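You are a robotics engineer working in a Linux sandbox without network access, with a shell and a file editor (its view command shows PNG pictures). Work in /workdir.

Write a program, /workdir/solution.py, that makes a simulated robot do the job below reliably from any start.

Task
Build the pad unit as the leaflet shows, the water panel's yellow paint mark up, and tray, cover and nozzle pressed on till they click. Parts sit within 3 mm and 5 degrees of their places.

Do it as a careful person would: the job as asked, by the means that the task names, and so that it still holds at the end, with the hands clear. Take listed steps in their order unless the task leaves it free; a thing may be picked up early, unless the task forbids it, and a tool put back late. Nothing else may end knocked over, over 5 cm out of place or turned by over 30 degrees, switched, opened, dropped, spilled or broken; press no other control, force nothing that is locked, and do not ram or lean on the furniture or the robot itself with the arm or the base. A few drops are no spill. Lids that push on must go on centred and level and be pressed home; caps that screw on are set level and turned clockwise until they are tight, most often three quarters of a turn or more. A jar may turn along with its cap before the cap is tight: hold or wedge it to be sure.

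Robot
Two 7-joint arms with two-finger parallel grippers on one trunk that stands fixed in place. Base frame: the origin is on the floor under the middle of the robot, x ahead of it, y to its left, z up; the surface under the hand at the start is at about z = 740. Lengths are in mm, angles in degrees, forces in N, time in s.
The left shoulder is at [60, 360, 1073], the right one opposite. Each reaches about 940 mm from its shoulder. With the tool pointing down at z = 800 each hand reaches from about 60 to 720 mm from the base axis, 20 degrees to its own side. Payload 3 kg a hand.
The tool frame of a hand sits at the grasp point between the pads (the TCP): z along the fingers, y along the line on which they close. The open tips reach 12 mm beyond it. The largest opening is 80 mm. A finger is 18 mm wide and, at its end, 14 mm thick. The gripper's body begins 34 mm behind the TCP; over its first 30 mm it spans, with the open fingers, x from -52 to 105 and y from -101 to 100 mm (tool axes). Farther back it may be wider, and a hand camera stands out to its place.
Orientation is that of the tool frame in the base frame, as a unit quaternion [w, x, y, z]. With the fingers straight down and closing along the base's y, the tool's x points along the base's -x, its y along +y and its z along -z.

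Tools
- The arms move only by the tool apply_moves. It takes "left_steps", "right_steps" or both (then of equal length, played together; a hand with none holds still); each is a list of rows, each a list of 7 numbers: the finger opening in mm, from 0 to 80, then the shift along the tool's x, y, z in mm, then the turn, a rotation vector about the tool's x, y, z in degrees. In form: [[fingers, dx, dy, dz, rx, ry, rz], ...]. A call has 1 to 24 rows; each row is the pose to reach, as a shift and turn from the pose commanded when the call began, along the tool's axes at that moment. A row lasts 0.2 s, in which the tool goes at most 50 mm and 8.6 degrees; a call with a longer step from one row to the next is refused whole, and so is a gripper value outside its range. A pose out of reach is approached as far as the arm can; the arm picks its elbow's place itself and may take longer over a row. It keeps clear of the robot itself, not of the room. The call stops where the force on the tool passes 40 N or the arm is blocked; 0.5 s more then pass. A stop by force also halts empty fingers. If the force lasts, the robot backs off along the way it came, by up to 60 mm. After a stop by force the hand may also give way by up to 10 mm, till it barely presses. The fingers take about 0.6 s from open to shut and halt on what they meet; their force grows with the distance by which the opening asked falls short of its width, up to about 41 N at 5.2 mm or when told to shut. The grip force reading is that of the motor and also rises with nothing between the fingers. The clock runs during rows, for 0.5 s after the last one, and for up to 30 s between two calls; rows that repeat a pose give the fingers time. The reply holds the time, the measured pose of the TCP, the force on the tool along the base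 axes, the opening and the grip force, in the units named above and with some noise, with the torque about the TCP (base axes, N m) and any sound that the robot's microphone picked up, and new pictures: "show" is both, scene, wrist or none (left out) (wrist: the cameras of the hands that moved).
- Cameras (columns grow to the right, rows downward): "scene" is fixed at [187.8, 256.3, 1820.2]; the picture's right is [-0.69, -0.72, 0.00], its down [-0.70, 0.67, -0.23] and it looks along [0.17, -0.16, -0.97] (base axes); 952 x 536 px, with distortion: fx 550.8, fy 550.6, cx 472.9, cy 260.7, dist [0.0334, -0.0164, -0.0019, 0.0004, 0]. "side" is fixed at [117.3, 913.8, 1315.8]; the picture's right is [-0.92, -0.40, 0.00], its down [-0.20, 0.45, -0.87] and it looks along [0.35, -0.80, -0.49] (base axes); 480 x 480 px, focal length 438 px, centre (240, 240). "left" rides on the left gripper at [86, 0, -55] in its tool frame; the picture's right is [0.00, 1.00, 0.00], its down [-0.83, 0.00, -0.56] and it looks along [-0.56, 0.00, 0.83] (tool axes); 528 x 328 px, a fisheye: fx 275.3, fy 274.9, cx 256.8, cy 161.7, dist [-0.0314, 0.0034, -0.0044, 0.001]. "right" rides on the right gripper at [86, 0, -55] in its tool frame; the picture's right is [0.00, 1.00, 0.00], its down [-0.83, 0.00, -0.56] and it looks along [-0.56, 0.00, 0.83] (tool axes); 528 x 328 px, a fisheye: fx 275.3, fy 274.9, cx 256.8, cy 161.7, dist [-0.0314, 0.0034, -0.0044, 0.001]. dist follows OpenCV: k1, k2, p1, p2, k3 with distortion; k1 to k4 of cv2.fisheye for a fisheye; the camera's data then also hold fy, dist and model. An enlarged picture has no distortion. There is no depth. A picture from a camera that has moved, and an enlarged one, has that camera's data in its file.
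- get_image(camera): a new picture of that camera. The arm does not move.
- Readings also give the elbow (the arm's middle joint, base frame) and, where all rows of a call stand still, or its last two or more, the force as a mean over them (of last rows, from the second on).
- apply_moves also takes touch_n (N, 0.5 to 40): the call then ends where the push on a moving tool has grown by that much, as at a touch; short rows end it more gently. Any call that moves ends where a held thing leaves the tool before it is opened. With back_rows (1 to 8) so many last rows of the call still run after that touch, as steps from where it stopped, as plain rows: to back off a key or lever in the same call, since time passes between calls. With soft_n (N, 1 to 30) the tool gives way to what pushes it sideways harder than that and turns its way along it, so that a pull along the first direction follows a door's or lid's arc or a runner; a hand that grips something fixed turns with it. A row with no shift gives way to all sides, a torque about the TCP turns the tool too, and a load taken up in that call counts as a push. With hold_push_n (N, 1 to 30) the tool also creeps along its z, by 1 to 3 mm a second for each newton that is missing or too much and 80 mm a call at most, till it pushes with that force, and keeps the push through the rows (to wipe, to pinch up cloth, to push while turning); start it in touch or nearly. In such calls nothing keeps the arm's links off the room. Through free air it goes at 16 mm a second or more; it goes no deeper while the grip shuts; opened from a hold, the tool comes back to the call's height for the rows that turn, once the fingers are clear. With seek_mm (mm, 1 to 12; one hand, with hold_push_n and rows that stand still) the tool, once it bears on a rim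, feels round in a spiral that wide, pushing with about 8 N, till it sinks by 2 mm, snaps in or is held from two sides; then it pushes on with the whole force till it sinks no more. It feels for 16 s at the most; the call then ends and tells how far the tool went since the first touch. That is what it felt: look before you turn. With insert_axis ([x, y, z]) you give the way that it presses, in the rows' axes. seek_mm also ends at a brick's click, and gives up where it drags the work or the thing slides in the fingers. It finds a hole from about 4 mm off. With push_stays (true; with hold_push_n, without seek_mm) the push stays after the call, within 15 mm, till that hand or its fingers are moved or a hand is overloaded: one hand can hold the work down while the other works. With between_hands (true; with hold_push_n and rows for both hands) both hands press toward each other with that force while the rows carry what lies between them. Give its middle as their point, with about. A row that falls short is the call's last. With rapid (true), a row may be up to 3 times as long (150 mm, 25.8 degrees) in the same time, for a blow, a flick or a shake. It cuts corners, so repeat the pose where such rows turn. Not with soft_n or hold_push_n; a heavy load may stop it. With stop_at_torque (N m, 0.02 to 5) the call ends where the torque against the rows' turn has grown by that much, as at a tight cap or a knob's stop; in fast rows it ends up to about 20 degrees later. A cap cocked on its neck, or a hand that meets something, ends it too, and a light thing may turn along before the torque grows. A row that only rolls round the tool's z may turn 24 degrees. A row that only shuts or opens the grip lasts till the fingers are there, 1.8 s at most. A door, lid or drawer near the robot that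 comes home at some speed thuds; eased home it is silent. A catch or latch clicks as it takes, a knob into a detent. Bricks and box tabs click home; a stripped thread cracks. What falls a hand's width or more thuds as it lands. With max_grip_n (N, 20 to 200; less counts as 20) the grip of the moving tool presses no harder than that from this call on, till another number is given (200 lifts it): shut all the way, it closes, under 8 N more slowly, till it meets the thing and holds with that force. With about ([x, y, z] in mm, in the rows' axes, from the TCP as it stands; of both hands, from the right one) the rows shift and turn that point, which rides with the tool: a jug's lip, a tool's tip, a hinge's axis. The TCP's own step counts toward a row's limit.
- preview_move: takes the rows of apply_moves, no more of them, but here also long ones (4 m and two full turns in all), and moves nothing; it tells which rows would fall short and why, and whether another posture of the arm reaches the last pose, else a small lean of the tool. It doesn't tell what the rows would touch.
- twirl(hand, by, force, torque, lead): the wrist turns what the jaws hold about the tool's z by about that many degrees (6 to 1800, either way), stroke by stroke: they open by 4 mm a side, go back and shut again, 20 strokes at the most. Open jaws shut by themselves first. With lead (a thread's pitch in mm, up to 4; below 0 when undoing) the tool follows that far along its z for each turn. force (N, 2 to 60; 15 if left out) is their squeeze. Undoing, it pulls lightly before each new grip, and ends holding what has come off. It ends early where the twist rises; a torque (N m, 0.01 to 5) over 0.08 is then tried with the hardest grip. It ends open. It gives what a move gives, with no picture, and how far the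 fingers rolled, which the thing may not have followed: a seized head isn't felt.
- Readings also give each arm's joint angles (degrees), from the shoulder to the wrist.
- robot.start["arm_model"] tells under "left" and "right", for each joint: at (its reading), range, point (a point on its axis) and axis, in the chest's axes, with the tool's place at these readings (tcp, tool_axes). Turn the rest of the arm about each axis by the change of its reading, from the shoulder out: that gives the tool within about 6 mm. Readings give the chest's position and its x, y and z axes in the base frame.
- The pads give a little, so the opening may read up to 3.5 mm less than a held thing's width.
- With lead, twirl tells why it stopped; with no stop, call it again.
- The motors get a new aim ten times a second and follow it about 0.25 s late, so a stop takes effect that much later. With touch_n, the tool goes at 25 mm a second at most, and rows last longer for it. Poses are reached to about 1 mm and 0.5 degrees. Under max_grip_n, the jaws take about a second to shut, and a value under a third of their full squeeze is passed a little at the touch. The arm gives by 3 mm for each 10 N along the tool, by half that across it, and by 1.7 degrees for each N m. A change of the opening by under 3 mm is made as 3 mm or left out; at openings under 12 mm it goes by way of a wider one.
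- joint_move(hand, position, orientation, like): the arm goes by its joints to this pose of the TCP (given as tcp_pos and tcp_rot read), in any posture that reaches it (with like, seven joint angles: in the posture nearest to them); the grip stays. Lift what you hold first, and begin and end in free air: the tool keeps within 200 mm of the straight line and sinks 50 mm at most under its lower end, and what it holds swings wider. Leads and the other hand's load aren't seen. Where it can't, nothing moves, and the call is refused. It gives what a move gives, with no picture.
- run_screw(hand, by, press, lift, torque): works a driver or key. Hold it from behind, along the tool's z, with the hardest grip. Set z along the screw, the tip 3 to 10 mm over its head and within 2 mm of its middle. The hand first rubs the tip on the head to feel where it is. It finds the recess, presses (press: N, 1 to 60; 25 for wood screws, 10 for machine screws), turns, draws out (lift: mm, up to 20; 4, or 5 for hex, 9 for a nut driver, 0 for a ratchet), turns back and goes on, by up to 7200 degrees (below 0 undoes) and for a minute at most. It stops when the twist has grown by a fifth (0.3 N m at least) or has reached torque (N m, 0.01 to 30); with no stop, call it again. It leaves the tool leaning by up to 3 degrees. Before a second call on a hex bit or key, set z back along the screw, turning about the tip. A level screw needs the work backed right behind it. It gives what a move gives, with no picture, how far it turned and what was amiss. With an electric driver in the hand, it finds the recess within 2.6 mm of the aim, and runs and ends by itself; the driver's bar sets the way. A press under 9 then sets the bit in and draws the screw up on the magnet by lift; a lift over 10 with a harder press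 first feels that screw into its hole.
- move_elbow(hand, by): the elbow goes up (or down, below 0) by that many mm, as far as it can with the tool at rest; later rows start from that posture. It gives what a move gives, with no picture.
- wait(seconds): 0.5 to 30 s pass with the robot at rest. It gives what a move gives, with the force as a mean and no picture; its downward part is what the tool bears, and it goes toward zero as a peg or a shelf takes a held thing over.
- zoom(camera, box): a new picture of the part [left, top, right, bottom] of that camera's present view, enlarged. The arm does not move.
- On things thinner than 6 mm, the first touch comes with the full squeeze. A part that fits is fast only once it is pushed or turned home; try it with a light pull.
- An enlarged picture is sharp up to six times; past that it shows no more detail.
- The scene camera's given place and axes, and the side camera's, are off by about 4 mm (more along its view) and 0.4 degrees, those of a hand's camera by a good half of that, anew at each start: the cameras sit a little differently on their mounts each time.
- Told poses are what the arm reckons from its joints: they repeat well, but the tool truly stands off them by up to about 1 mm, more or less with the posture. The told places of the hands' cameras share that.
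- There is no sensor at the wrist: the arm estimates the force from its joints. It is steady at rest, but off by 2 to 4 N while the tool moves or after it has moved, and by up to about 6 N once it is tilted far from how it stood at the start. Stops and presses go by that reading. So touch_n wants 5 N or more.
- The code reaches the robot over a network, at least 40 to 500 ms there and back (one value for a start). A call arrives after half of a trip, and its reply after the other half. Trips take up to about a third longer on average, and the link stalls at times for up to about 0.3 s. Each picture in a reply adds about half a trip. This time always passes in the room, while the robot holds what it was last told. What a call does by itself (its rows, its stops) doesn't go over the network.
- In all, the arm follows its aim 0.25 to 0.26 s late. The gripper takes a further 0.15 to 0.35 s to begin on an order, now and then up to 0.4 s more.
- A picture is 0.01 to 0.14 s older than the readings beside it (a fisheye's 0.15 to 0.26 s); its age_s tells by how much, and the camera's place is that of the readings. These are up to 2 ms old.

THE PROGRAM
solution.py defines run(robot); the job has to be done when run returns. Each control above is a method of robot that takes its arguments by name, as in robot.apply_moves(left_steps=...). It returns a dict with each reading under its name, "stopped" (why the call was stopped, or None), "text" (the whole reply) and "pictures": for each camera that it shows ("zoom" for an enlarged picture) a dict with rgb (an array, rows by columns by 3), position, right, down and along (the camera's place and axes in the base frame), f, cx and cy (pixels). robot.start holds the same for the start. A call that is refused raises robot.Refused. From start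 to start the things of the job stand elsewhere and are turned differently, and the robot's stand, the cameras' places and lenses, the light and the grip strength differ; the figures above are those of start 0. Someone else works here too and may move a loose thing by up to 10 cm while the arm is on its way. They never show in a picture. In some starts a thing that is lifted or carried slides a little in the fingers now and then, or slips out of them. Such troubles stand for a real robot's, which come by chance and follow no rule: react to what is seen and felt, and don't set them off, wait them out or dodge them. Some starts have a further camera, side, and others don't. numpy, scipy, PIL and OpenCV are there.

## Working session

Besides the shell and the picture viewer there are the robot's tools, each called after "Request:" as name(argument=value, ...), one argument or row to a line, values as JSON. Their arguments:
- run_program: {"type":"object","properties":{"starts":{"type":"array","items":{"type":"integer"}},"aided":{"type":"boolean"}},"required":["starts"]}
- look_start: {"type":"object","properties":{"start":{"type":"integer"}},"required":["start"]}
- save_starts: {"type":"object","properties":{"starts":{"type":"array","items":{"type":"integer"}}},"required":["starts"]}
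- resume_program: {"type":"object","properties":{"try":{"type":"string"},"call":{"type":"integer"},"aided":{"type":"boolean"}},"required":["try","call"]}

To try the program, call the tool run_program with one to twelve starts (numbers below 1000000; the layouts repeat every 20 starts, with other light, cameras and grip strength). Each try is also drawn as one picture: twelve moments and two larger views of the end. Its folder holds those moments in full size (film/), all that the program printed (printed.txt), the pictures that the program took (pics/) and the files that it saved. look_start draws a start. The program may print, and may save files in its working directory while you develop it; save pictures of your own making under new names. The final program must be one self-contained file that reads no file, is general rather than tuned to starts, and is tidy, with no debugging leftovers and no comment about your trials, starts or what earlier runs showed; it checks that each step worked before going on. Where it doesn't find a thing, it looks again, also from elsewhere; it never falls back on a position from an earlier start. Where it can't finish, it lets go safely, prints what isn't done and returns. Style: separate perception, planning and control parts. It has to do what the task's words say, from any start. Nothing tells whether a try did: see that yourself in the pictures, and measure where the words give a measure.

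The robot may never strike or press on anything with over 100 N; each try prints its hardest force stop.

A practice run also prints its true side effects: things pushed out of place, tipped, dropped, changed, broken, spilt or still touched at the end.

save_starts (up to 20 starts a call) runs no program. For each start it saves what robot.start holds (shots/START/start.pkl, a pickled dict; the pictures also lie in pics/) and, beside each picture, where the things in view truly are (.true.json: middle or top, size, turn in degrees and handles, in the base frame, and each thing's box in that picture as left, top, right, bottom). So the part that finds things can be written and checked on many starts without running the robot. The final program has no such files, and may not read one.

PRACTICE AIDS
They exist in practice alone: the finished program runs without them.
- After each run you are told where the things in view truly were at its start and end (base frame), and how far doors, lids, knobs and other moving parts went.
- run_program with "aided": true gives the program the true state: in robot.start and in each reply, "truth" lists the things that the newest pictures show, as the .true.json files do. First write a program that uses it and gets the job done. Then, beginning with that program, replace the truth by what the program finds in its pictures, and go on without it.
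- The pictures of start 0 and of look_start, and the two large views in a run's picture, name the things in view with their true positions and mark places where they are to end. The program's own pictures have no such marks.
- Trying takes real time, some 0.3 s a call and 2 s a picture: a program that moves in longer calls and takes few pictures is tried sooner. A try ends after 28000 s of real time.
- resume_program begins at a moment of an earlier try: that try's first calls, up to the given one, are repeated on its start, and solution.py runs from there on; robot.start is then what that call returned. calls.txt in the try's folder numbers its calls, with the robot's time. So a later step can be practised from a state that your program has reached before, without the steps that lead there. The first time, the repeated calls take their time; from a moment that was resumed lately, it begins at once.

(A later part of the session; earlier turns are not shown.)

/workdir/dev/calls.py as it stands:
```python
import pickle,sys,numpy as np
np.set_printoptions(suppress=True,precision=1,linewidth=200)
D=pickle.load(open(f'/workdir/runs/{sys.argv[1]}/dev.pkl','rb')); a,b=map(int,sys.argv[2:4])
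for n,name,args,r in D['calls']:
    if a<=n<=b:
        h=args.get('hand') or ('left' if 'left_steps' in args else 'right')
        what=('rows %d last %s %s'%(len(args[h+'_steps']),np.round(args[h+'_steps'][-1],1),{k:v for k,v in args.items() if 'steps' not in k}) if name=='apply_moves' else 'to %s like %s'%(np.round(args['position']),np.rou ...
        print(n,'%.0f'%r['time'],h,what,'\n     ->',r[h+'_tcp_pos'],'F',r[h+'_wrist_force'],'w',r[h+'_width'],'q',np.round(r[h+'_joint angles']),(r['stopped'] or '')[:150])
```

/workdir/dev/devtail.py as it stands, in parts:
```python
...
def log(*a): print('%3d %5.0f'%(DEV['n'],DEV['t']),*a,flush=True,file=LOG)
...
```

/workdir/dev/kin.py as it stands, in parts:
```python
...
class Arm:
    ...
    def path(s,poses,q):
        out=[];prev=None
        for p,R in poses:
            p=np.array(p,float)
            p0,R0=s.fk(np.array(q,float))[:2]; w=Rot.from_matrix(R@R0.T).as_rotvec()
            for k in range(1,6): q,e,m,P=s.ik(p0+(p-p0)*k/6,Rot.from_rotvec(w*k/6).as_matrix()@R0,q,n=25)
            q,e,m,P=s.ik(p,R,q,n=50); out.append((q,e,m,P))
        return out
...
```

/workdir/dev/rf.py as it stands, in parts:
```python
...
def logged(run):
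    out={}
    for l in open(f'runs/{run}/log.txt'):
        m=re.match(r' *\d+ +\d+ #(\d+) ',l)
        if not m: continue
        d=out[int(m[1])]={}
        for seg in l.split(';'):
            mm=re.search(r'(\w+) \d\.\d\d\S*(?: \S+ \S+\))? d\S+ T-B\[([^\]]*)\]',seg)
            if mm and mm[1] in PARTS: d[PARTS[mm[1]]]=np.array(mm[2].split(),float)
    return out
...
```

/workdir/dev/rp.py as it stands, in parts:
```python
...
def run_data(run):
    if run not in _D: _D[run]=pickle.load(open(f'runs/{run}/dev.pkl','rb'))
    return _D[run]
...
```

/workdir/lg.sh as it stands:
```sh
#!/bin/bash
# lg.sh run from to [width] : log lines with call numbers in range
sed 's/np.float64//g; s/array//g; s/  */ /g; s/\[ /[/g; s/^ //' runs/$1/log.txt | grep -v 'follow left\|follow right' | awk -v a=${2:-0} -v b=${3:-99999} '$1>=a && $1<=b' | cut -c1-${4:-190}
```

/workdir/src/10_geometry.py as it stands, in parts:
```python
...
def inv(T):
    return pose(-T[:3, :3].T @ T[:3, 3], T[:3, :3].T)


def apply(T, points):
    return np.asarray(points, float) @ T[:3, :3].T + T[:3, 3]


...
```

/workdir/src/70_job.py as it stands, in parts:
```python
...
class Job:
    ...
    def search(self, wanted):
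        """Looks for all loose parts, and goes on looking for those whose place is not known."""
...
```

```bash
cd /workdir && for d in runs/02[2-5]_start*; do echo -n "$d "; grep "END base" $d/log.txt | sed 's/.*END base//' | cut -c1-130; echo -n "     "; grep "FINAL.*panel" $d/log.txt | tail -1 | sed 's/.*panel off//'; done; export OMP_NUM_THREADS=1; python dev/rel.py runs/025_start* 2>&1 | sed -n '/^panel/,/^tray/p'; cat dev/rel.py
```

```text
runs/022_start20       [  2.  -13.9  -1.2   0.   -0.2   0.1] doubt [2.88 1.28 1.4 ]
runs/022_start23       [-1.9 -0.5 -3.4 -0.4  0.9  0.5] doubt [1.21 2.17 2.01]
runs/022_start26       [ 3.3  2.2 -0.   1.1 -2.1 -0.1] doubt [1.31 1.47 1.6 ]
runs/023_start20      runs/024_start30       [ 0.8  0.5 -1.7  0.  -0.  -0. ] doubt [0.91 0.89 0.73]
runs/024_start31       [ 1.1  0.3 -3.2  0.  -0.3  0.1] doubt [0.69 0.85 0.87]
runs/024_start32       [-1.8  0.  -1.9  0.3  0.4  0. ] doubt [2.67 2.36 2.43]
runs/024_start33       [ 1.7 -0.8 -1.2 -0.1 -0.9  0. ] doubt [2.72 1.73 1.72]
runs/024_start34      runs/024_start35       [-0.8 -1.6 -1.1 -0.3  0.2 -0. ] doubt [0.84 1.18 0.93]
runs/024_start36       [-1.8  0.4 -2.1 -0.4  0.1  0.1] doubt [1.01 1.05 0.82]
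runs/024_start37       [ 0.5 -0.1 -2.2  0.3  0.   0.1] doubt [0.71 1.06 0.98]
runs/024_start38       [-0.1 -0.5 -1.7 -0.2 -0.1  0.1] doubt [0.73 0.86 0.7 ]
runs/024_start39       [-0.8 -0.6 -2.6 -0.2  0.8  0.1] doubt [0.95 2.07 1.9 ]
runs/025_start34  [590. -14. 804.] strainer [ -1.   0. -34.] frame [  0.   0. 129.] panel [  0.   0. 134.] tray [-173.  -52.  -23.] cover [-35. 321
      [-0.1  0.1 -2.1  0.   0.3  0.1] doubt [0.56 0.7  0.56]
runs/025_start36  [490.  85. 804.] strainer [  0.   0. -34.] frame [  1.   1. 129.] panel [  1.   2. 134.] tray [  1.   1. 261.] cover [  1.   1. 2
      [-0.5  0.2 -0.9  0.   0.1 -0.2] doubt [1.13 0.93 0.74]
runs/025_start40  [490.  86. 804.] strainer [  0.   0. -34.] frame [  0.   0. 129.] panel [ -1.   0. 134.] tray [  0.   0. 261.] cover [  0.   0. 2
      [-0.8  0.2 -1.8  0.2  0.1  0. ] doubt [0.7  1.02 1.13]
runs/025_start41  [590.  35. 804.] strainer [ -1.   1. -34.] frame [  0.   2. 129.] panel [ -1.   2. 134.] tray [  0.   2. 261.] cover [  0.   2. 2
      [-0.7  0.3 -0.9  0.5 -0.3 -0. ] doubt [2.03 1.06 0.93]
runs/025_start42  [ 640. -115.  804.] strainer [  0.   0. -34.] frame [  0.  -1. 129.] panel [ -1.  -2. 134.] tray [  0.  -1. 261.] cover [  0.  -1
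      [-2.3  0.1 -1.4  0.   0.5 -0.1] doubt [0.85 1.23 1.14]
runs/025_start43  [590.  36. 804.] strainer [ -1.   0. -34.] frame [  1.   0. 129.] panel [  1.   0. 134.] tray [  1.   0. 261.] cover [  1.   0. 2
      [-0.4  0.5 -1.8 -0.2  0.2  0.2] doubt [0.85 0.89 0.72]
runs/025_start44  [ 540. -115.  804.] strainer [  1.   0. -34.] frame [  0.   1. 129.] panel [ -1.   0. 134.] tray [  0.   1. 261.] cover [  0.   1
      [-0.2 -0.  -1.2 -0.1 -0.3 -0.4] doubt [1.27 0.84 0.75]
runs/025_start45  [539. -15. 804.] strainer [  1.   1. -34.] frame [  0.   2. 129.] panel [ -2.   3. 134.] tray [  0.   2. 261.] cover [  0.   2. 2
      [ 0.5  0.3 -1.5 -0.2 -1.2  0.1] doubt [2.   0.98 1.38]
runs/025_start46  [490.  35. 804.] strainer [ -1.   1. -34.] frame [  1.   1. 129.] panel [  2.   0. 134.] tray [  1.   1. 261.] cover [  1.   1. 2
      [ 1.9  0.5 -1.4  0.1 -1.1  0. ] doubt [0.94 0.92 0.86]
runs/025_start47  [590. -65. 804.] strainer [  0.   0. -34.] frame [  0.   0. 129.] panel [  0.   0. 134.] tray [  0.   0. 261.] cover [  0.   0. 2
      [-0.5  0.6 -1.9  0.   0.3  0. ] doubt [0.79 0.84 0.66]
runs/025_start48  [590. -65. 804.] strainer [  0.   0. -34.] frame [ -1.   2. 129.] panel [ -2.   0. 134.] tray [ -1.   2. 261.] cover [ -1.   2. 2
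      [-0.1 -0.4 -1.9 -0.3 -0.1  0. ] doubt [0.85 0.76 0.65]
runs/025_start49  [ 490. -116.  804.] strainer [ -1.   1. -34.] frame [  1.   1. 129.] panel [  1.   1. 134.] tray [  1.   1. 261.] cover [  1.   1
      [-0.6 -0.1 -1.9  0.2  0.1 -0.1] doubt [0.48 0.6  0.56]
panel
   34 (0.2 0.1 2.3) (0.7 0.1 1.8) (0.4 -0.3 2.3) (0.5 0.5 2.7) (0.1 0.7 3.0) (0.5 -0.3 1.8) (-0.7 -0.7 2.2) (-0.4 -0.4 1.6) F(0.1 -0.1 1.9)
   36 (-0.3 -0.4 1.2) (0.8 0.2 0.1) (1.0 0.4 1.2) (1.1 -0.4 2.0) (1.2 -0.4 2.1) (-1.1 0.4 0.5) (-0.7 0.7 0.4) (0.5 -0.1 0.4) F(0.4 -0.2 0.7)
   40 (0.3 -0.5 1.8) (0.2 -0.4 1.4) (-0.1 -0.9 1.5) (0.8 -1.0 2.1) (0.6 -0.5 2.5) (-1.5 0.7 2.4) (0.0 0.4 2.7) (0.8 -0.2 2.3) F(-0.2 -0.3 1.7)
   41 (-0.2 -0.9 1.1) (0.1 -0.4 1.5) (0.0 -0.4 1.5) (0.3 -1.6 2.1) (1.0 -0.8 1.7) (-1.7 0.6 1.0) (-0.7 0.7 1.1) (-1.0 1.1 0.6) F(-1.3 0.6 0.7)
   42 (0.2 -0.2 2.7) (-0.2 0.2 1.6) (-0.2 0.5 1.9) (0.4 0.2 2.0) (-0.3 0.1 2.6) (-0.5 -1.6 2.1) (-1.1 -1.8 2.0) (1.0 0.2 2.4) F(0.3 -1.1 1.2)
   43 (1.1 -2.0 1.5) (0.8 -2.0 1.6) (0.8 -2.4 1.3) (0.7 -2.2 1.9) (0.2 -1.5 1.6) (0.1 -1.0 1.7) (0.1 -0.9 1.5) (0.3 -1.5 1.5) F(0.4 -0.5 1.7)
   44 (1.0 -1.9 1.4) (0.8 -2.0 0.7) (1.0 -2.3 0.8) (1.3 -2.4 1.4) (1.0 -2.3 1.6) (-0.4 -1.3 0.7) (-1.0 -0.6 0.6) (-1.2 -0.6 0.8) F(-1.9 -0.9 1.0)
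   45 (1.3 -2.2 1.4) (1.6 -2.2 1.1) (1.8 -1.6 2.4) (1.0 -2.7 1.7) (0.9 -2.0 2.3) (-3.7 0.3 2.0) (-6.9 3.3 2.1) (-6.1 2.2 2.1) (-3.3 1.7 2.2) (-2.8 1.1 1.3) F(-3.5 0.7 1.3)
   46 (0.6 1.4 -0.1) (0.8 0.9 -0.2) (0.5 0.6 -0.2) (0.8 1.9 0.1) (0.1 2.2 0.3) (-1.0 2.1 1.6) (0.4 0.0 -0.1) (-0.4 0.3 2.0) (-0.1 0.5 2.4) (-0.4 -0.3 1.7) F(2.0 0.6 1.2)
   47 (0.1 -1.1 1.0) (0.3 -0.6 0.8) (0.6 -0.2 0.5) (1.5 -1.1 1.8) (1.4 -1.2 1.9) (2.3 -1.0 1.1) (0.9 -1.4 1.3) (0.6 -1.4 1.4) F(0.5 -1.6 1.8)
   48 (0.7 -1.6 0.5) (1.0 -2.0 0.8) (1.6 -2.6 1.6) (1.3 -2.8 2.0) (1.2 -2.6 2.1) (-1.0 -0.7 1.2) (-0.6 0.2 1.4) (-0.2 -0.7 1.8) F(-1.0 -0.6 1.7)
   49 (0.2 -0.4 1.7) (0.5 -0.6 2.1) (0.8 -0.7 2.6) (1.0 -0.1 2.4) (0.5 0.6 2.4) (0.1 0.7 1.8) (0.3 -0.1 1.7) (0.1 0.0 1.5) F(0.5 0.0 1.8)
tray
# rel.py runs : error of part relative to its bearer (truth minus belief) at each look of a held part, and at the end
import re,sys,numpy as np,collections
S=collections.defaultdict(list)
for run in sys.argv[1:]:
    last=None; seq=collections.defaultdict(list)
    for l in open(f'{run}/log.txt'):
        if ' follow ' in l and '#' in l:
            last=[(m[1],np.array(m[2].split(),float)) for m in re.finditer(r'(\w+) \d\.\d\d d\S+ T-B\[([^\]]*)\]',l)]
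        elif '  > ' in l and last and len(last)>1:
            seq[last[0][0]].append(('F' if 'FINAL' in l else '',last[0][1]-last[1][1]))
    for p,v in seq.items():
        S[p].append((run[-2:],v))
for p,rows in S.items():
    print(p)
    for r,v in rows: print('  ',r,' '.join('%s(%.1f %.1f %.1f)'%(t,*e) for t,e in v))
```

```bash
cd /workdir && ./lg.sh runs/025_start45 95 252 220
```

```text
sed: can't read runs/runs/025_start45/log.txt: No such file or directory
```

```bash
cd /workdir && cat lg.sh; ./lg.sh 025_start45 140 252 240
```

```text
#!/bin/bash
# lg.sh run from to [width] : log lines with call numbers in range
sed 's/np.float64//g; s/array//g; s/  */ /g; s/\[ /[/g; s/^ //' runs/$1/log.txt | grep -v 'follow left\|follow right' | awk -v a=${2:-0} -v b=${3:-99999} '$1>=a && $1<=b' | cut -c1-${4:-190}
148 220 #41 follow 0.83:3*,0.84:-2,0.84:-8 s panel 0.83 d0.2/0.1 T-B[-0.4 -2.8 -0.6] y-34.0 t90
148 220 ends panel 0.474 1.953
149 220 #42 follow 0.88:25*,0.89:18,0.89:12 s cover 0.88 d0.6/0.1 T-B[-0.2 0.2 -0.2] y0.0 t0
150 220 #43 follow 0.82:21*,0.86:14,0.86:8 s tray 0.82 d0.3/0.0 T-B[-0.8 -0.5 -0.4] y102.0 t0
150 220 ends tray 0.149 0.623
151 220 #44 follow 0.83:4*,0.82:-5,0.85:-8 s nozzle 0.83 d0.2/0.0 T-B[-0.2 -0.8 -0.1] y-73.0 t90
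151 220 plan panel ('right', '8.7', ([0., -106., 60., -69., -69., -69.]), 69, ([5., -33., 0., 152., -0., 61., 6.]), ([540., -14., 1050.]))
154 226 #45 follow 0.86:-0*,0.87:-4,0.87:-9 r panel 0.86 d1.3/0.2 T-B[-0.8 -1.6 -0.5] y-34.0 t90
154 226 ends panel 0.247 2.200
154 226 moved by 1.9
159 235 #46 follow 0.82:0*,0.82:-5,0.82:-10 r panel 0.82 d0.1/0.1 T-B[-0.9 -1.5 -0.4] y-34.0 t90
159 235 ends panel 0.360 2.559
159 235 moved by 0.3
161 240 grip right panel 41.0 29.0 [0.6 -0.6 0.3]
165 246 #47 follow 0.84:0*,0.85:-5,0.86:-11 r panel 0.84 d0.5/0.2 T-B[-1.1 -1.1 0.4] y53.0 t90
171 255 #48 follow 0.80:0*,0.83:-5,0.85:-12 r panel 0.80 d0.5/0.1 T-B[-0.3 -1.9 0.8] y-90.0 t0; frame 0.00 d0.0/0.0 T-B[-1.2 0.4 -0.1] y-90.0 t0; base 0.00 d0.0/0.0 T-B[-0.4 -0.5 -0.3] y-90.0 t0
171 255 views left 85 [([-28, 157, 343], 19.4, 20.6), ([-80, 138, 343], 19.8, 20.8), ([28, 157, 343], 19.8, 21.5)]
181 264 #49 follow 0.73:-13*,0.75:-18,0.76:-27 lllrss panel 0.73 d0.9/0.3 T-B[0.5 -2. 1.2] y-90.0 t0; frame 0.73 d0.4/0.2 T-B[-0.8 0.2 -0.2] y-90.0 t0; base 0.65 d0.1/0.0
181 264 > panel off [0.2 -0.1 306.4 -0.1 0.1 -0.1] doubt [0.7 0.74 0.96] ('slid', ([-0.8, 0. , 0.6, 0.1, -0.1, -0. ]))
189 272 #50 follow 0.81:9*,0.81:-1,0.81:-8 lllrss panel 0.81 d0.4/0.2 T-B[0.5 -2. 0.9] y-90.0 t0; frame 0.75 d0.2/0.0 T-B[-1.1 0.2 -0.2] y-90.0 t0; base 0.63 d0.2/0.1
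189 272 > panel off [-0. 0. 276.8 0. 0.1 0. ] doubt [0.55 0.62 0.89] ('slid', ([-1.1, 0.2, 0.8, 0.3, -0. , -0. ]))
199 293 #51 follow 0.80:7*,0.82:-0,0.82:-8 lllrss panel 0.80 d0.3/0.1 T-B[0.6 -1.5 2.2] y-90.0 t0; frame 0.76 d0.1/0.0 T-B[-1.2 0.1 -0.2] y-90.0 t0; base 0.67 d0.2/0.1
199 293 > panel off [0.7 -0.6 256.4 -0.2 0.1 -0. ] doubt [0.53 0.6 0.88] ('slid', ([-1.1, 0.2, 0.8, 0.3, -0.1, 0. ]))
206 308 #52 follow 0.82:19*,0.83:12,0.80:2 llrs panel 0.82 d1.7/0.7 T-B[0.6 -2.1 1.5] y-90.0 t1; frame 0.73 d1.4/0.1 T-B[-0.4 0.6 -0.2] y-90.0 t0; base 0.78 d0.1/0.0 T-B[-0.5 -0.6 -0.4] y-90.0 t0
206 308 > panel off [0.2 0.6 110.1 -0.8 0.1 -0. ] doubt [0.61 0.91 1.04] ('slid', ([-1.5, 0.3, 0.9, 0.3, -0.8, 0. ]))
206 308 second panel ('left', '3.7', ([0., 0., 113., 127., 127., 0.]), 65, ([38., 9., 0., 82., 1., 89., -52.]), None)
212 317 #53 follow 0.84:-2*,0.85:-7,0.85:-15 lrs panel 0.84 d0.6/0.1 T-B[0.5 -1.9 2.1] y-90.0 t1; frame 0.76 d0.2/0.1 T-B[-0.4 0.1 -0.2] y-90.0 t0; base 0.72 d0.4/0.0 T-B[-0.5 -0.9 -0.4] y-90.0 t0
212 317 > panel off [0.2 -0. 109.5 -0.9 0.1 0.1] doubt [1.06 1. 1.06] ('slid', ([-1.7, 0.3, 0.9, 0.2, -0.9, 0. ]))
216 330 grip left panel 41.0 29.1 [1.2 -1.3 -0.9]
219 336 views right 54 [([22, -124, 270], 29.4, 30.9), ([-22, -124, 270], 29.3, 31.2), ([-198, -72, 112], 35.8, 39.1)]
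225 340 #54 follow 0.80:-1*,0.80:-3,0.83:-5 lrrs panel 0.80 d4.9/1.6 T-B[-3.3 0.6 1.8] y-90.0 t1; frame 0.68 d1.6/0.1 T-B[0.4 0.3 -0.2] y-90.0 t0; base 0.80 d0.9/0.0 T-B[0.1 -0.2 -0.4] y-90.0 t0
225 340 > panel off [4.7 -1.3 108.8 -1.8 -1.3 0.3] doubt [1.13 0.97 1.26] ('slid', ([-1. , 0.6, 0.3, -1.6, -1. , 0. ]))
230 352 #55 follow 0.00:-4,0.00:-7,0.84:-15* rs panel 0.84 d3.7/1.5 T-B[-6.4 3.5 1.9] y-90.0 t1; frame 0.69 d1.3/0.3 T-B[0.5 0.2 -0.2] y-90.0 t0; base 0.75 d0.3/0.1 T-B[0.3 -0.4 -0.4] y-90.0 t0
230 352 > panel off [4.9 -2.3 14.7 -0.3 -1.5 0.6] doubt [1.36 2.76 3.41] ('slid', ([-2.4, 0.7, 0.1, -3. , -1.3, -0.3]))
231 356 aim reset left apply_moves [-0.2 1.2 0.1 -1.4 -0.4 -0.5]
234 357 #56 follow 0.72:-2*,0.79:-3,0.80:-8 rs panel 0.72 d0.7/0.3 T-B[-5.9 2.3 1.9] y-90.0 t1; frame 0.73 d0.3/0.2 T-B[0.2 0.1 -0.2] y-90.0 t0; base 0.78 d0.5/0.0 T-B[-0.2 -0.3 -0.4] y-90.0 t0
234 357 > panel off [4.1 -0.2 14.7 -0.2 -1.6 0.6] doubt [1.27 1.56 3.11] ('slid', ([-2.1, 0.7, 0.3, -3.2, -1.1, -0.4]))
238 362 #57 follow 0.72:-4,0.78:-3*,0.79:-12 rs panel 0.78 d0.7/0.4 T-B[-4. 1.6 1.9] y-90.0 t1; frame 0.73 d0.5/0.0 T-B[-0.7 -0.1 -0.3] y-90.0 t0; base 0.79 d0.2/0.0 T-B[-0.1 -0.5 -0.4] y-90.0 t0
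238 362 > panel off [2.3 0.3 15.6 0.1 -0.9 0.3] doubt [1.49 4.39 3.95] ('slid', ([-1.9, 0.6, 0.2, -3.5, -1.2, -0.5]))
239 367 down [2. 0.3 -1.7] False [0.8 -1. 1.3]
242 369 #58 follow 0.74:-6*,0.78:-8,0.79:-11 rs panel 0.74 d0.5/0.3 T-B[-3.3 0.8 1.1] y-90.0 t1; frame 0.69 d0.4/0.1 T-B[-0.5 -0.3 -0.2] y-90.0 t0; base 0.76 d0.2/0.0 T-B[-0.9 -0.6 -0.4] y-90.0 t0
242 369 > panel off [1.8 -0.1 -1.6 -0.2 -0.8 0.2] doubt [1.36 1.02 3.12] ('slid', ([-1.8, 0.6, 0.2, -3.8, -1.3, -0.6]))
249 376 #59 follow 0.72:15,0.75:17*,0.80:13 llrs panel 0.75 d1.5/0.4 T-B[-3.9 1.3 1. ] y-90.0 t0; frame 0.74 d1.3/0.1 T-B[-0.4 0.6 -0.3] y-90.0 t0; base 0.84 d0.8/0.1 T-B[-0.7 0.2 -0.5] y-90.0 t0
249 376 > FINAL False panel off [0.5 0.3 -1.5 -0.2 -1.2 0.1] doubt [2. 0.98 1.38]
```

```bash
cd /workdir && export OMP_NUM_THREADS=1; sed -n 1,40p dev/sf.py; python dev/sf.py 025_start45 54 55 -c 3 -k 0.55 2>&1 | tail
```

```text
# sf.py run fit[:pic,pic] ... [-c cols] [-k scale] [-r refit] [-g gamma]
exec(open('/workdir/dev/rp.py').read())
import argparse; A=argparse.ArgumentParser(); A.add_argument('run'); A.add_argument('fits',nargs='+'); A.add_argument('-c',type=int,default=2); A.add_argument('-k',type=float,default=1.); A.add_argument('-r',action='store_true'); A.add_argument('-p',action='store_true'); A.add_argument('-n',action='store_true'); A.add_argument('-g',type=float,default=.7); a=A.parse_args()
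ims=[]
for spec in a.fits:
    i,_,sel=spec.partition(':'); W,T,pics,parts=load_fit(a.run,int(i))
    if a.r:
        R=fit(W,pics,parts) if run_data(a.run)['fits'][int(i)].get('motion') is None else follow(W,pics,parts[0],parts[1:],*(run_data(a.run)['fits'][int(i)][k] for k in('motion','frame'))); T,sup=R.world,R.support; print(i,{p.name:(round(float(v),2),twist(inv(W[p])@T[p])) for p,v in sup.items()})
    for j,p in enumerate(pics):
        if not sel or str(j) in sel.split(','):
            im=overlay(p,W if a.p else T,[] if a.n else parts,a.k*528/max(p.size)*(1.4 if p.camera=='scene' else 1),a.g); ims.append(label(im,f'#{i}:{j} {p.camera} n{p.n} f{p.f:.0f}'))
sheet(ims,a.c)
```

View /workdir/v/m.png

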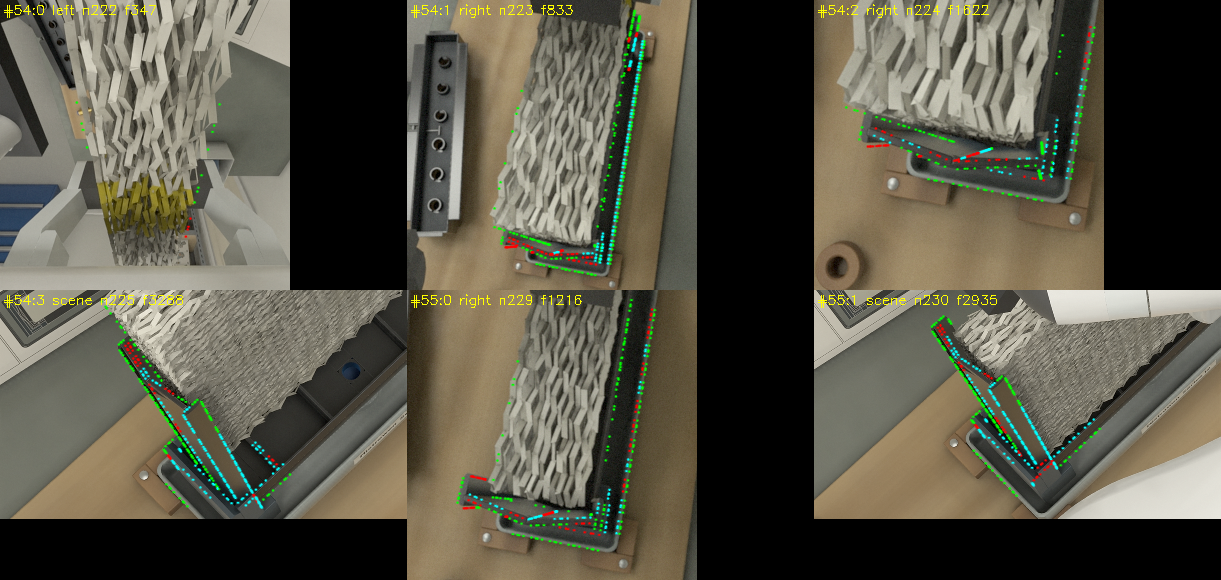

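```bash
cd /workdir && export OMP_NUM_THREADS=1; cat dev/rp.py dev/chain.py; cat > dev/second.py <<'EOF'
exec(open('/workdir/dev/rp.py').read())
import re,sys,glob,os
for run in sorted(glob.glob('runs/02[45]_start*')):
    run=os.path.basename(run); F=run_data(run)['fits']; rows=[]
    for l in open(f'runs/{run}/log.txt'):
        m=re.search(r'#(\d+) follow \S+ (\w+) panel \d\.\d\d d\S+ T-B\[([^\]]*)\]',l)
        if not m: continue
        i=int(m[1]); W,T,pics,parts=None,None,None,None
        f=F[i]; car=f['post']['carrier']['panel']
        if 'tool' not in car: continue
        def get(w,k): return w['local'][k] if w['carrier'].get(k) is None else get(w,w['carrier'][k])@w['local'][k]
        told=get(f['post'],car.replace('tool','as told'))
        if told[2,2]>-0.8 or told[2,3]<1000 or abs(get(f['post'],'panel')[2,2])<0.9 or len(f['parts'])<2: continue
        c=get(f['post'],'panel')[:3,3]; t=c+np.array(m[3].split(),float); p=get(f['prior'],'panel')[:3,3]
        rows.append('%s %s|%s'%(car[0],np.round(apply(inv(told),t)[:2],1),np.round(apply(inv(told),c)[:2],1)))
    print(run[-2:],' '.join(rows))
EOF
python dev/second.py
```

```text
# replay tools
exec(open('/workdir/dev/pl.py').read())
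def key(k): return PARTS.get(k,k)
def load_world(d):
    W=World(); W.local={key(k):v for k,v in d['local'].items() if k!='pads'}; W.carrier={key(k):key(v) for k,v in d['carrier'].items()}; W.slot={key(k):v for k,v in d['slot'].items()}
    W.covariance=d['covariance'].astype(float); W.mounted=[PARTS[p] for p in d['mounted']]; return W
_D={}
def run_data(run):
    if run not in _D: _D[run]=pickle.load(open(f'runs/{run}/dev.pkl','rb'))
    return _D[run]
_P={}
def _pics(run):
    if run not in _P:
        calls=[int(l.split()[0]) for l in open(f'runs/{run}/calls.txt') if l.split()[-1]=='zoom']
        files=sorted(glob.glob(f'runs/{run}/pics/*_zoom.png'),key=lambda f:int(os.path.basename(f).split('_')[0]))
        if len(calls)!=len(files): print('calls',len(calls),'files',len(files))
        _P[run]={n:f[:-4] for n,f in zip(calls,files)}
    return _P[run]
def load_pic(run,n,cam,poses,half):
    f=_pics(run)[n]; c=json.load(open(f+'.json')); c['rgb']=cv2.imread(f+'.png')[...,::-1].copy()
    p=Picture(c,cam,Solids(poses.astype(float),half)); p.n=n; p.told=cam_pose(c); return p
def load_fit(run,i):
    F=run_data(run)['fits'][i]
    return load_world(F['prior']),load_world(F['post']),[load_pic(run,*p) for p in F['pics']],[PARTS[p] for p in F['parts']]
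# chain.py run first last : replays the logged fits with the present estimator, carrying the differences along
import sys; _m=__name__; __name__='x'
exec(open('/workdir/dev/rf.py').read())
exec('\n'.join(l for l in open('src/46_eyes.py').read().split('class Eyes')[0].split('\n')))
def unloosened(F,W,parts):
    if F.get('motion') is not None: return F['motion'],F['frame']
    if not F['tag'].startswith('follow'): return None,None
    notes=eval(F['tag'][6:]); bar=.42; k=2
    for j,n in enumerate(notes):
        if n>=bar-.001: k=j; bar=n+.04
    p=parts[0]; held=W.carrier[p] in('left tool','right tool')
    motion,frame=(SLIP,W[W.carrier[p]]) if held else (flat(3,2),p.solids.at(W[p]).middle) if len(parts)==1 else (spread(2,1),W[p])
    for k in range(k,-1,-1):
        V=W.copy(); V.loosen([p],-(.02,1,8)[k]*motion*.99,frame)
        if np.linalg.eigvalsh(V.covariance).min()>-1e-3: break
    else: V=W
    e,v=np.linalg.eigh(V.covariance); W.covariance=v*e.clip(0)@v.T; return motion,frame
def chain(run,first,last,only=None,quiet=False):
    old=new=None; out={}
    for i in range(first,min(last+1,len(run_data(run)['fits']))):
        F=run_data(run)['fits'][i]
        if F['tag'] in('identify','tour') or 'pads' in F['parts'] or (only and F['parts'][0] not in only): continue
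        W,T,pics,parts=load_fit(run,i); tr=truth_centres(run,i,T); motion,frame=unloosened(F,W,parts)
        if old:
            L=W.copy()
            for k in [k for k in W.slot if k in W and k in old]:
                if W.carrier[k]==old.carrier[k] and np.less(apart(W.local[k],old.local[k]),(.01,.01) if isinstance(k,Part) and k is not FRAME else (2,1)).all():
                    d=inv(old.local[k])@new.local[k]
                    if 'tool' in str(k): d=between(pose(),d,np.clip(np.linalg.norm(twist(W.local[k]))/max(np.linalg.norm(twist(old.local[k])),1e-6),0,1))
                    W.local[k]=W.local[k]@d
            for k in W.parts:
                if k in old and W.carrier[k]!=old.carrier[k] and k not in W.mounted and 'tool' in str(old.carrier[k]):
                    W.local[k]=W.local[k]@inv(old[k])@new[k]
                if k in old and 'tool' in str(W.carrier[k]) and old.carrier[k] is BASE:
                    W.local[k]=W.local[k]@between(pose(),inv(old[k])@new[k],0)
        R=explain(W,pics,parts) if motion is None else follow(W,pics,parts[0],parts[1:],motion,frame)
        T2=R.world if R else W; p=parts[0]; old,new=T,T2; out[i]=(W,T2,pics,parts,tr)
        if not quiet: print(i,p.name,'held' if 'tool' in str(W.carrier[p]) else '    ',''.join(q.camera[0] for q in pics).ljust(9),
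          ' '.join('%.2f:%3.0f'%(r.support[p],r.evidence)+' *'[r is R] for r in DEV['follow']) if motion is not None else '',tb(T,tr,p),'->',tb(T2,tr,p),'d%.1f/%.1f'%apart(W[p],T2[p]),*[tb(T2,tr,q) for q in parts[1:2]],flush=True)
    return out
if _m=='__main__': chain(sys.argv[1],int(sys.argv[2]),int(sys.argv[3]),sys.argv[4:])
30 l [56.6 -0.1]|[57.6 -1.3] l [56.7 -0.2]|[58.1 -0.7] l [57.7 -0.5]|[58.3 -1. ]
31 r [-0.1 -1.1]|[0.1 0.7] r [-0.2 -0.7]|[-0.9  0.6] r [-0.6 -0.6]|[-0.6  1.1]
32 l [-2.9  0.6]|[-3.7 -0.2] l [-2.9  0.2]|[-2.3  0.3] l [-2.5 -0.6]|[-1.7  0.1]
33 r [-0.5  0.6]|[0.5 1. ] r [-0.7  0.4]|[1.  0.7] r [0.4 0.4]|[0.5 1.2]
34 
35 l [-1.3  0. ]|[-1.2 -0.2] l [-1.9 -0.1]|[-1.6 -0.5] l [-1.3  0.3]|[-2.1 -0.6]
36 l [-0.9 -0.8]|[-0.9  0.5] l [-1.  -1.2]|[-0.6 -0. ] l [-1.4 -0.5]|[-0.6 -0.7]
37 l [-45.7   0.3]|[-46.    0.8] l [-45.3   0.8]|[-45.4   0.5] l [-45.9   0.6]|[-44.8   0.6]
38 l [-1.2 -0. ]|[-0.2  0.1] l [-0.9 -0.1]|[-0.8 -0.5] l [-1.   0.2]|[-0.5 -0.7]
39 r [-1.6  0.6]|[-0.1  1.1] r [-2.1  0.7]|[-1.6  0.9] r [-2.   0.5]|[-1.4  3.1] r [-1.3 -1.1]|[-2.2 -0.5] r [-1.2 -0.8]|[-1.3 -0.4] r [-1.  -1.2]|[-2.2 -1.8]
34 l [-0.6  0.5]|[-0.2 -0.5] l [-0.7 -0.3]|[-0.  -0.1] l [-0.6 -0.1]|[-0.1 -0.2]
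36 l [-0.4 -0.4]|[-0.8  0.8] l [ 0.1 -1. ]|[-0.6  0.3] l [-0.7 -1. ]|[-0.6 -0.6]
40 l [0.3 0.2]|[-0.8  1.3] l [0.3 0.6]|[-0.7  0.7] l [-0.3  0.9]|[-0.6  0.4]
41 l [-1.9  0.4]|[-1.9  1.7] l [-2.2  0. ]|[-2.3  1.2] l [-1.7 -0.2]|[-2.2  1.3]
42 l [-45.3   0.2]|[-43.8   0.7] l [-46.2  -0.3]|[-44.3   0.7] l [-45.1   0.5]|[-45.1  -0.5]
43 l [-2.2  0.3]|[-1.4  0.3] l [-2.   0.7]|[-0.9  0.6] l [-2.3 -0.2]|[-1.  -0.1]
44 l [-2.7  0.8]|[-1.5  1.1] l [-2.   0.4]|[-1.5  1.2] l [-1.7  0.2]|[-1.3  1.2]
45 l [-2.4  0.6]|[-3.   3.9] l [-1.4  0.5]|[-4.9  7. ] l [-2.   1.3]|[-4.4  7.2] l [-2.7  3.8]|[-4.3  7.9] l [-3.6  5. ]|[-4.4  8.3]
46 r [-2.1 -0.2]|[ 0.1 -0.3] r [-1.8 -1.1]|[-1.8 -0.2] r [-1.3 -0.4]|[-1.2  0.6] r [-1.5 -0.6]|[-1.2  0.6] r [-0.9 -0.2]|[-1.4  0.8]
47 l [-1.4  0.4]|[-1.1 -1.2] l [-1.3 -0.3]|[-0.7 -0.3] l [-1.4 -0.5]|[-0.5 -0.2]
48 l [-2.3 -0.6]|[-1.6  1.1] l [-1.3 -0.6]|[-1.5  0.8] l [-1.9 -0.3]|[-1.2  0.7]
49 l [-0.7  0.5]|[-1.1  0.3] l [-1.3  0.5]|[-0.9  0.1] l [-0.9 -0.1]|[-0.7 -0.2]
```

```bash
cd /workdir && export OMP_NUM_THREADS=1; grep -H "slipped" runs/0*/log.txt | grep TROUBLE | cut -c1-120; ls runs | sed 's/_start.*//' | uniq -c | tr '\n' ' '; echo; python dev/calls.py 025_start34 292 299; ./lg.sh 025_start34 283 312 200; cat dev/lab.py dev/pl.py
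```

```text
runs/021_start24/log.txt:428   513 TROUBLE the tray slipped out of the left hand
runs/021_start24/log.txt:468   566 TROUBLE the tray slipped out of the left hand
runs/022_start23/log.txt:303   370 TROUBLE the tray slipped out of the fingers
runs/023_start20/log.txt: 38    46 TROUBLE the strainer slipped out of the fingers
runs/024_start30/log.txt:426   515 TROUBLE the nozzle slipped out of the fingers
runs/024_start39/log.txt:421   529 TROUBLE the cover slipped out of the fingers
runs/025_start34/log.txt:297   356 TROUBLE the tray slipped out of the fingers
runs/025_start44/log.txt:447   564 TROUBLE the nozzle slipped out of the fingers
      1 002       1 003       1 004       1 005       1 006       1 007       1 008       1 009       1 010       1 011       1 012       1 013       1 014       1 015       1 016       2 017       6 018       1 019      10 020       3 021       3 022       1 023      10 024      12 025 
293 348 left rows 4 last [80.   0.7  0.1  0.1  0.  -0.   0. ] {} 
     -> [413.1, -47.4, 803.5] F [1.3, -0.8, 2.0] w 79.8 q [ 49.  26.   0. 129.   0.  25. -35.] 
294 350 left rows 4 last [ 0.  0.  0.  0. -0.  0.  0.] {} 
     -> [412.9, -47.3, 803.4] F [0.1, -1.4, 1.4] w 70.0 q [ 49.  26.   0. 129.   0.  25. -36.] 
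295 352 left rows 4 last [  0.  -0.   0. -10.  -0.   0.  -0.] {} 
     -> [412.7, -47.0, 813.6] F [1.6, -0.9, -1.9] w 70.0 q [ 49.  24.   0. 129.   0.  26. -35.] 
296 354 left rows 9 last [  0.   0.  -0. -70.  -0.   0.   0.] {} 
     -> [412.8, -46.4, 884.2] F [0.1, -0.3, -0.2] w 56.2 q [ 48.  15.   1. 130.  -0.  35. -35.] stopped in row 9 (left hand): the held thing left the tool; the commanded pose is now the measured one
297 356 left rows 3 last [80.  0.  0.  0. -0.  0.  0.] {} 
     -> [412.9, -46.4, 884.2] F [0.1, -0.2, -0.2] w 80.0 q [ 48.  15.   1. 130.  -0.  35. -35.] 
298 359 left rows 9 last [ 80.    0.6   0.9 -80.4   0.1  -0.1  -0.1] {} 
     -> [413.4, -45.6, 964.9] F [1.1, 0.2, 0.2] w 80.0 q [ 48.   6.   1. 128.  -0.  46. -35.] 
299 360 left to [ 418.  130. 1061.] like [ 30. -20.   2. 142.   1.  58. -32.] 
     -> [418.3, 129.7, 1060.9] F [1.1, -0.8, 0.4] w 80.0 q [ 30. -20.   2. 142.   1.  58. -31.] 
283 333 #60 follow 0.81:3*,0.82:-4,0.83:-9 s nozzle 0.81 d0.1/0.0 T-B[0.3 -0.7 -0.1] y-98.0 t90
283 333 plan tray ('left', '3.9', ([0., 20., 1., 127., 127., 0.]), 80, ([49., 15., 0., 130., -0., 35., -35.]), ([590., -14., 1090.]))
288 340 #61 follow 0.84:23*,0.84:17,0.84:10 l tray 0.84 d0.1/0.0 T-B[-0.5 -0.1 -0.5] y-85.0 t0
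288 340 ends tray 0.158 1.873
288 340 moved by 0.2
292 347 #62 follow 0.74:11*,0.74:3,0.74:-2 l tray 0.74 d0.5/0.0 T-B[-0.5 -0.6 -0.5] y-85.0 t0
292 347 ends tray 0.251 2.125
292 347 moved by 0.5
294 350 grip left tray 70.0 38.8 [0.1 -1.4 1.4]
296 354 TEXT ['stopped in row 9 (left hand): the held thing left the tool; the commanded pose is now the measured one']
297 356 TROUBLE the tray slipped out of the fingers
303 365 #63 follow 0.91:30*,0.91:21,0.91:15 s cover 0.91 d0.0/0.0 T-B[0.3 0.6 -0.8] y0.0 t0
304 365 #64 follow 0.82:3*,0.82:-4,0.84:-9 s nozzle 0.82 d0.0/0.0 T-B[0.3 -0.7 -0.1] y-98.0 t90
306 365 #65 identify s tray 0.38 d5.0/1.9 T-B[3.6 -2.4 4.6] y-86.0 t76
306 365 distinction 0.062
306 365 #66 identify s tray 0.41 d5.1/1.9 T-B[3.6 -2.5 4.6] y-86.0 t76
306 365 distinction 0.009
307 365 #67 identify s tray 0.30 d14.6/0.1 T-B[108. -148.7 4.5] y-86.0 t76
307 365 distinction 0.012
307 365 #68 identify s tray 0.22 d3.1/0.0 T-B[108.1 -163.5 4.6] y-86.0 t76
307 365 distinction 0.040
308 365 #69 identify s tray 0.23 d10.6/2.5 T-B[107.9 -119.6 4.5] y-86.0 t76
308 365 distinction 0.021
308 365 #70 identify s tray 0.24 d9.4/2.5 T-B[108. -99.6 4.5] y-86.0 t76
308 365 distinction 0.013
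308 365 views right 98 [([-17, 30, 398], -20.0, -19.0), ([-7, 41, 478], -20.0, -19.0), ([-21, 36, 478], -20.0, -19.0)]
# lab: a Job in the state of a logged fit, for trying the planner offline
import sys,glob,pickle,os,time
os.chdir('/workdir'); DEV={'t':0}
def log(*a): pass
def dev_call(*a): pass
for f in sorted(glob.glob('src/*.py')): exec(compile(open(f).read(),f,'exec'))
np.set_printoptions(suppress=True,precision=1,linewidth=200)
PARTS={p.name:p for p in (BASE,*ORDER)}
class Stub:
    class Refused(Exception): pass
def job_at(run,i,which='post'):
    D=pickle.load(open(f'runs/{run}/dev.pkl','rb')); F=D['fits'][i]; n=max(p[0] for p in F['pics'])
    r=Stub(); r.start=dict(D['start'],pictures=pickle.load(open('shots/0/start.pkl','rb'))['pictures'])
    job=Job(r); W=job.world; d=F[which]; K=lambda k:PARTS.get(k,k)
    for c in D['calls']:
        if c[0]<=n: job.link.readings.update(c[3])
    W.local={K(k):v for k,v in d['local'].items()}; W.carrier={K(k):K(v) for k,v in d['carrier'].items()}; W.slot={K(k):v for k,v in d['slot'].items()}
    W.covariance=d['covariance'].astype(float); W.mounted=[K(k) for k in d['mounted']]
    for h in job.hands:
        h.command=h.told
        for p in ORDER:
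            if W.carrier.get(p)==h.tool: h.load=p
    job.D=D
    return job
def show(plan): return plan and (plan.hand.name,'%.1f'%plan.cost,np.round(twist(plan.grasp.tool)),plan.grasp.opening,plan.grasp.aside,np.round(plan.pick),None if plan.target is None else np.round(plan.target[:3,3]))
# perception lab
import sys,glob,pickle,json,os,time
os.chdir('/workdir')
DEV={}
def log(*a): print(*a)
for f in sorted(glob.glob('src/*.py')):
    if os.path.basename(f)<'45': exec(compile(open(f).read(),f,'exec'))
np.set_printoptions(suppress=True,precision=2,linewidth=200)
PARTS={p.name:p for p in (BASE,*ORDER)}
NAMES={'drain strainer':STRAINER,'short pad frame':FRAME,'small water panel':PANEL,'black water tray':TRAY,'splash cover':COVER,'feed nozzle':NOZZLE,'drain base':BASE}
def truth_pose(part,t):
    x,y,z=t['centre']; R=turn(Z,t['yaw']+90)
    if part is BASE: return shift(x,y,752)@R
    if part is STRAINER: return shift(x,y,752)
    if part is PANEL: return shift(x,y,752)@part.rests[0]
    off=0
    return shift(x,y,752)@R@shift(off)@part.rests[0]
def start_truth(n):
    T={}
    for f in glob.glob(f'/workdir/shots/{n%20}/pics/*.true.json'):
        for t in json.load(open(f))['things']:
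            if t['name'] in NAMES: T[NAMES[t['name']]]=truth_pose(NAMES[t['name']],t)
    return T
def cam_pose(c): return pose(c['position'],np.column_stack([c['right'],c['down'],c['along']]))
def grown(S,by): return Solids(S.poses,S.half+by)
def old_shots():
    "close-ups of start 7 with nothing moved"
    out=[]
    for f in sorted(glob.glob('runs/00[345]_start7/pics/*_zoom.png')):
        c=json.load(open(f[:-4]+'.json')); c['rgb']=cv2.imread(f)[...,::-1].copy(); C=cam_pose(c)
        scr=grown(gripper_solids(80),2).at(C@inv(CAMERA_MOUNT)) if C[2,3]<1300 else box(1,1,1)
        out.append(dict(name=f[5:8]+'/'+os.path.basename(f)[:3],pic=c,screens=scr,poses=start_truth(7),held=None,tag='',cam='hand' if C[2,3]<1300 else 'scene'))
    return out
def run_shots(run):
    D=pickle.load(open(f'runs/{run}/dev.pkl','rb')); arms={h:Arm(D['start'],h) for h in('left','right')}; out=[]
    for i,s in enumerate(D['shots']):
        scr=box(1,1,1); held=None
        for h,(T,q,w,load) in s['hands'].items():
            scr=scr+grown(gripper_solids(w),2).at(T)
            if h!=s['cam']: scr=scr+Solids([pose(m) for m in arms[h].balls(q[None])[0]],np.outer(Arm.RADII,[.9]*3))
            if load: held=PARTS[load]
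        out.append(dict(s,name=f'{run}/{i}',screens=scr,poses={PARTS[k]:T for k,T in s['poses'].items()},held=held))
    return out
def overlay(pic,trial,parts,k=1.,gamma=.7,marks=True):
    im=(255*(pic.rgb[...,::-1]/255.)**gamma).astype(np.uint8); im=cv2.resize(im,None,fx=k,fy=k,interpolation=cv2.INTER_CUBIC)
    for part in parts:
        r=read_edges(trial,pic,part,trial.covariance*0)
        if r is None: continue
        o=r.odds(np.zeros(len(r.width)),r.width).sum(1); view=trial[pic.camera]
        pcs=visible_pieces(trial,part,view[:3,3],pic.screens)[0]; px=pic.project(view,pcs)
        for d,oo in zip(r.debug,o):
            j=np.argmin(np.linalg.norm(px[:,0]-d[2:4],axis=1)+np.linalg.norm(px[:,-1]-d[4:6],axis=1))
            col=((0,255,0) if d[1] else (255,255,0)) if oo>1 else (0,0,255)
            for p in px[j][1::3] if not marks else px[j][[2,5,6,9]]: cv2.circle(im,tuple(np.round(((p+.5)*k-.5)*16).astype(int).tolist()),10,col,-1,cv2.LINE_AA,4)
    return im
def sheet(ims,cols,out='v/m.png'):
    h=max(i.shape[0] for i in ims); w=max(i.shape[1] for i in ims); ims=[cv2.copyMakeBorder(i,0,h-i.shape[0],0,w-i.shape[1],0) for i in ims]
    while len(ims)%cols: ims.append(np.zeros_like(ims[0]))
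    cv2.imwrite(out,np.vstack([np.hstack(ims[i:i+cols]) for i in range(0,len(ims),cols)]))
def label(im,t): cv2.putText(im,t,(3,14),0,.45,(0,255,255),1); return im
def single(s,parts,cam=(1.5,.25),part_sd=(.4,.3)):
    W=World()
    for p,T in s['poses'].items(): W.place(p,T,spread(*part_sd) if p is not s['held'] else spread(1.5,1))
    W.place('cam',cam_pose(s['pic']),spread(*cam) if s['cam']!='scene' else spread(4,.4)); pic=Picture(s['pic'],'cam',s['screens'])
    trial,sup=fit(W,[pic],[p for p in parts if p in W])
    return W,pic,trial,sup
```

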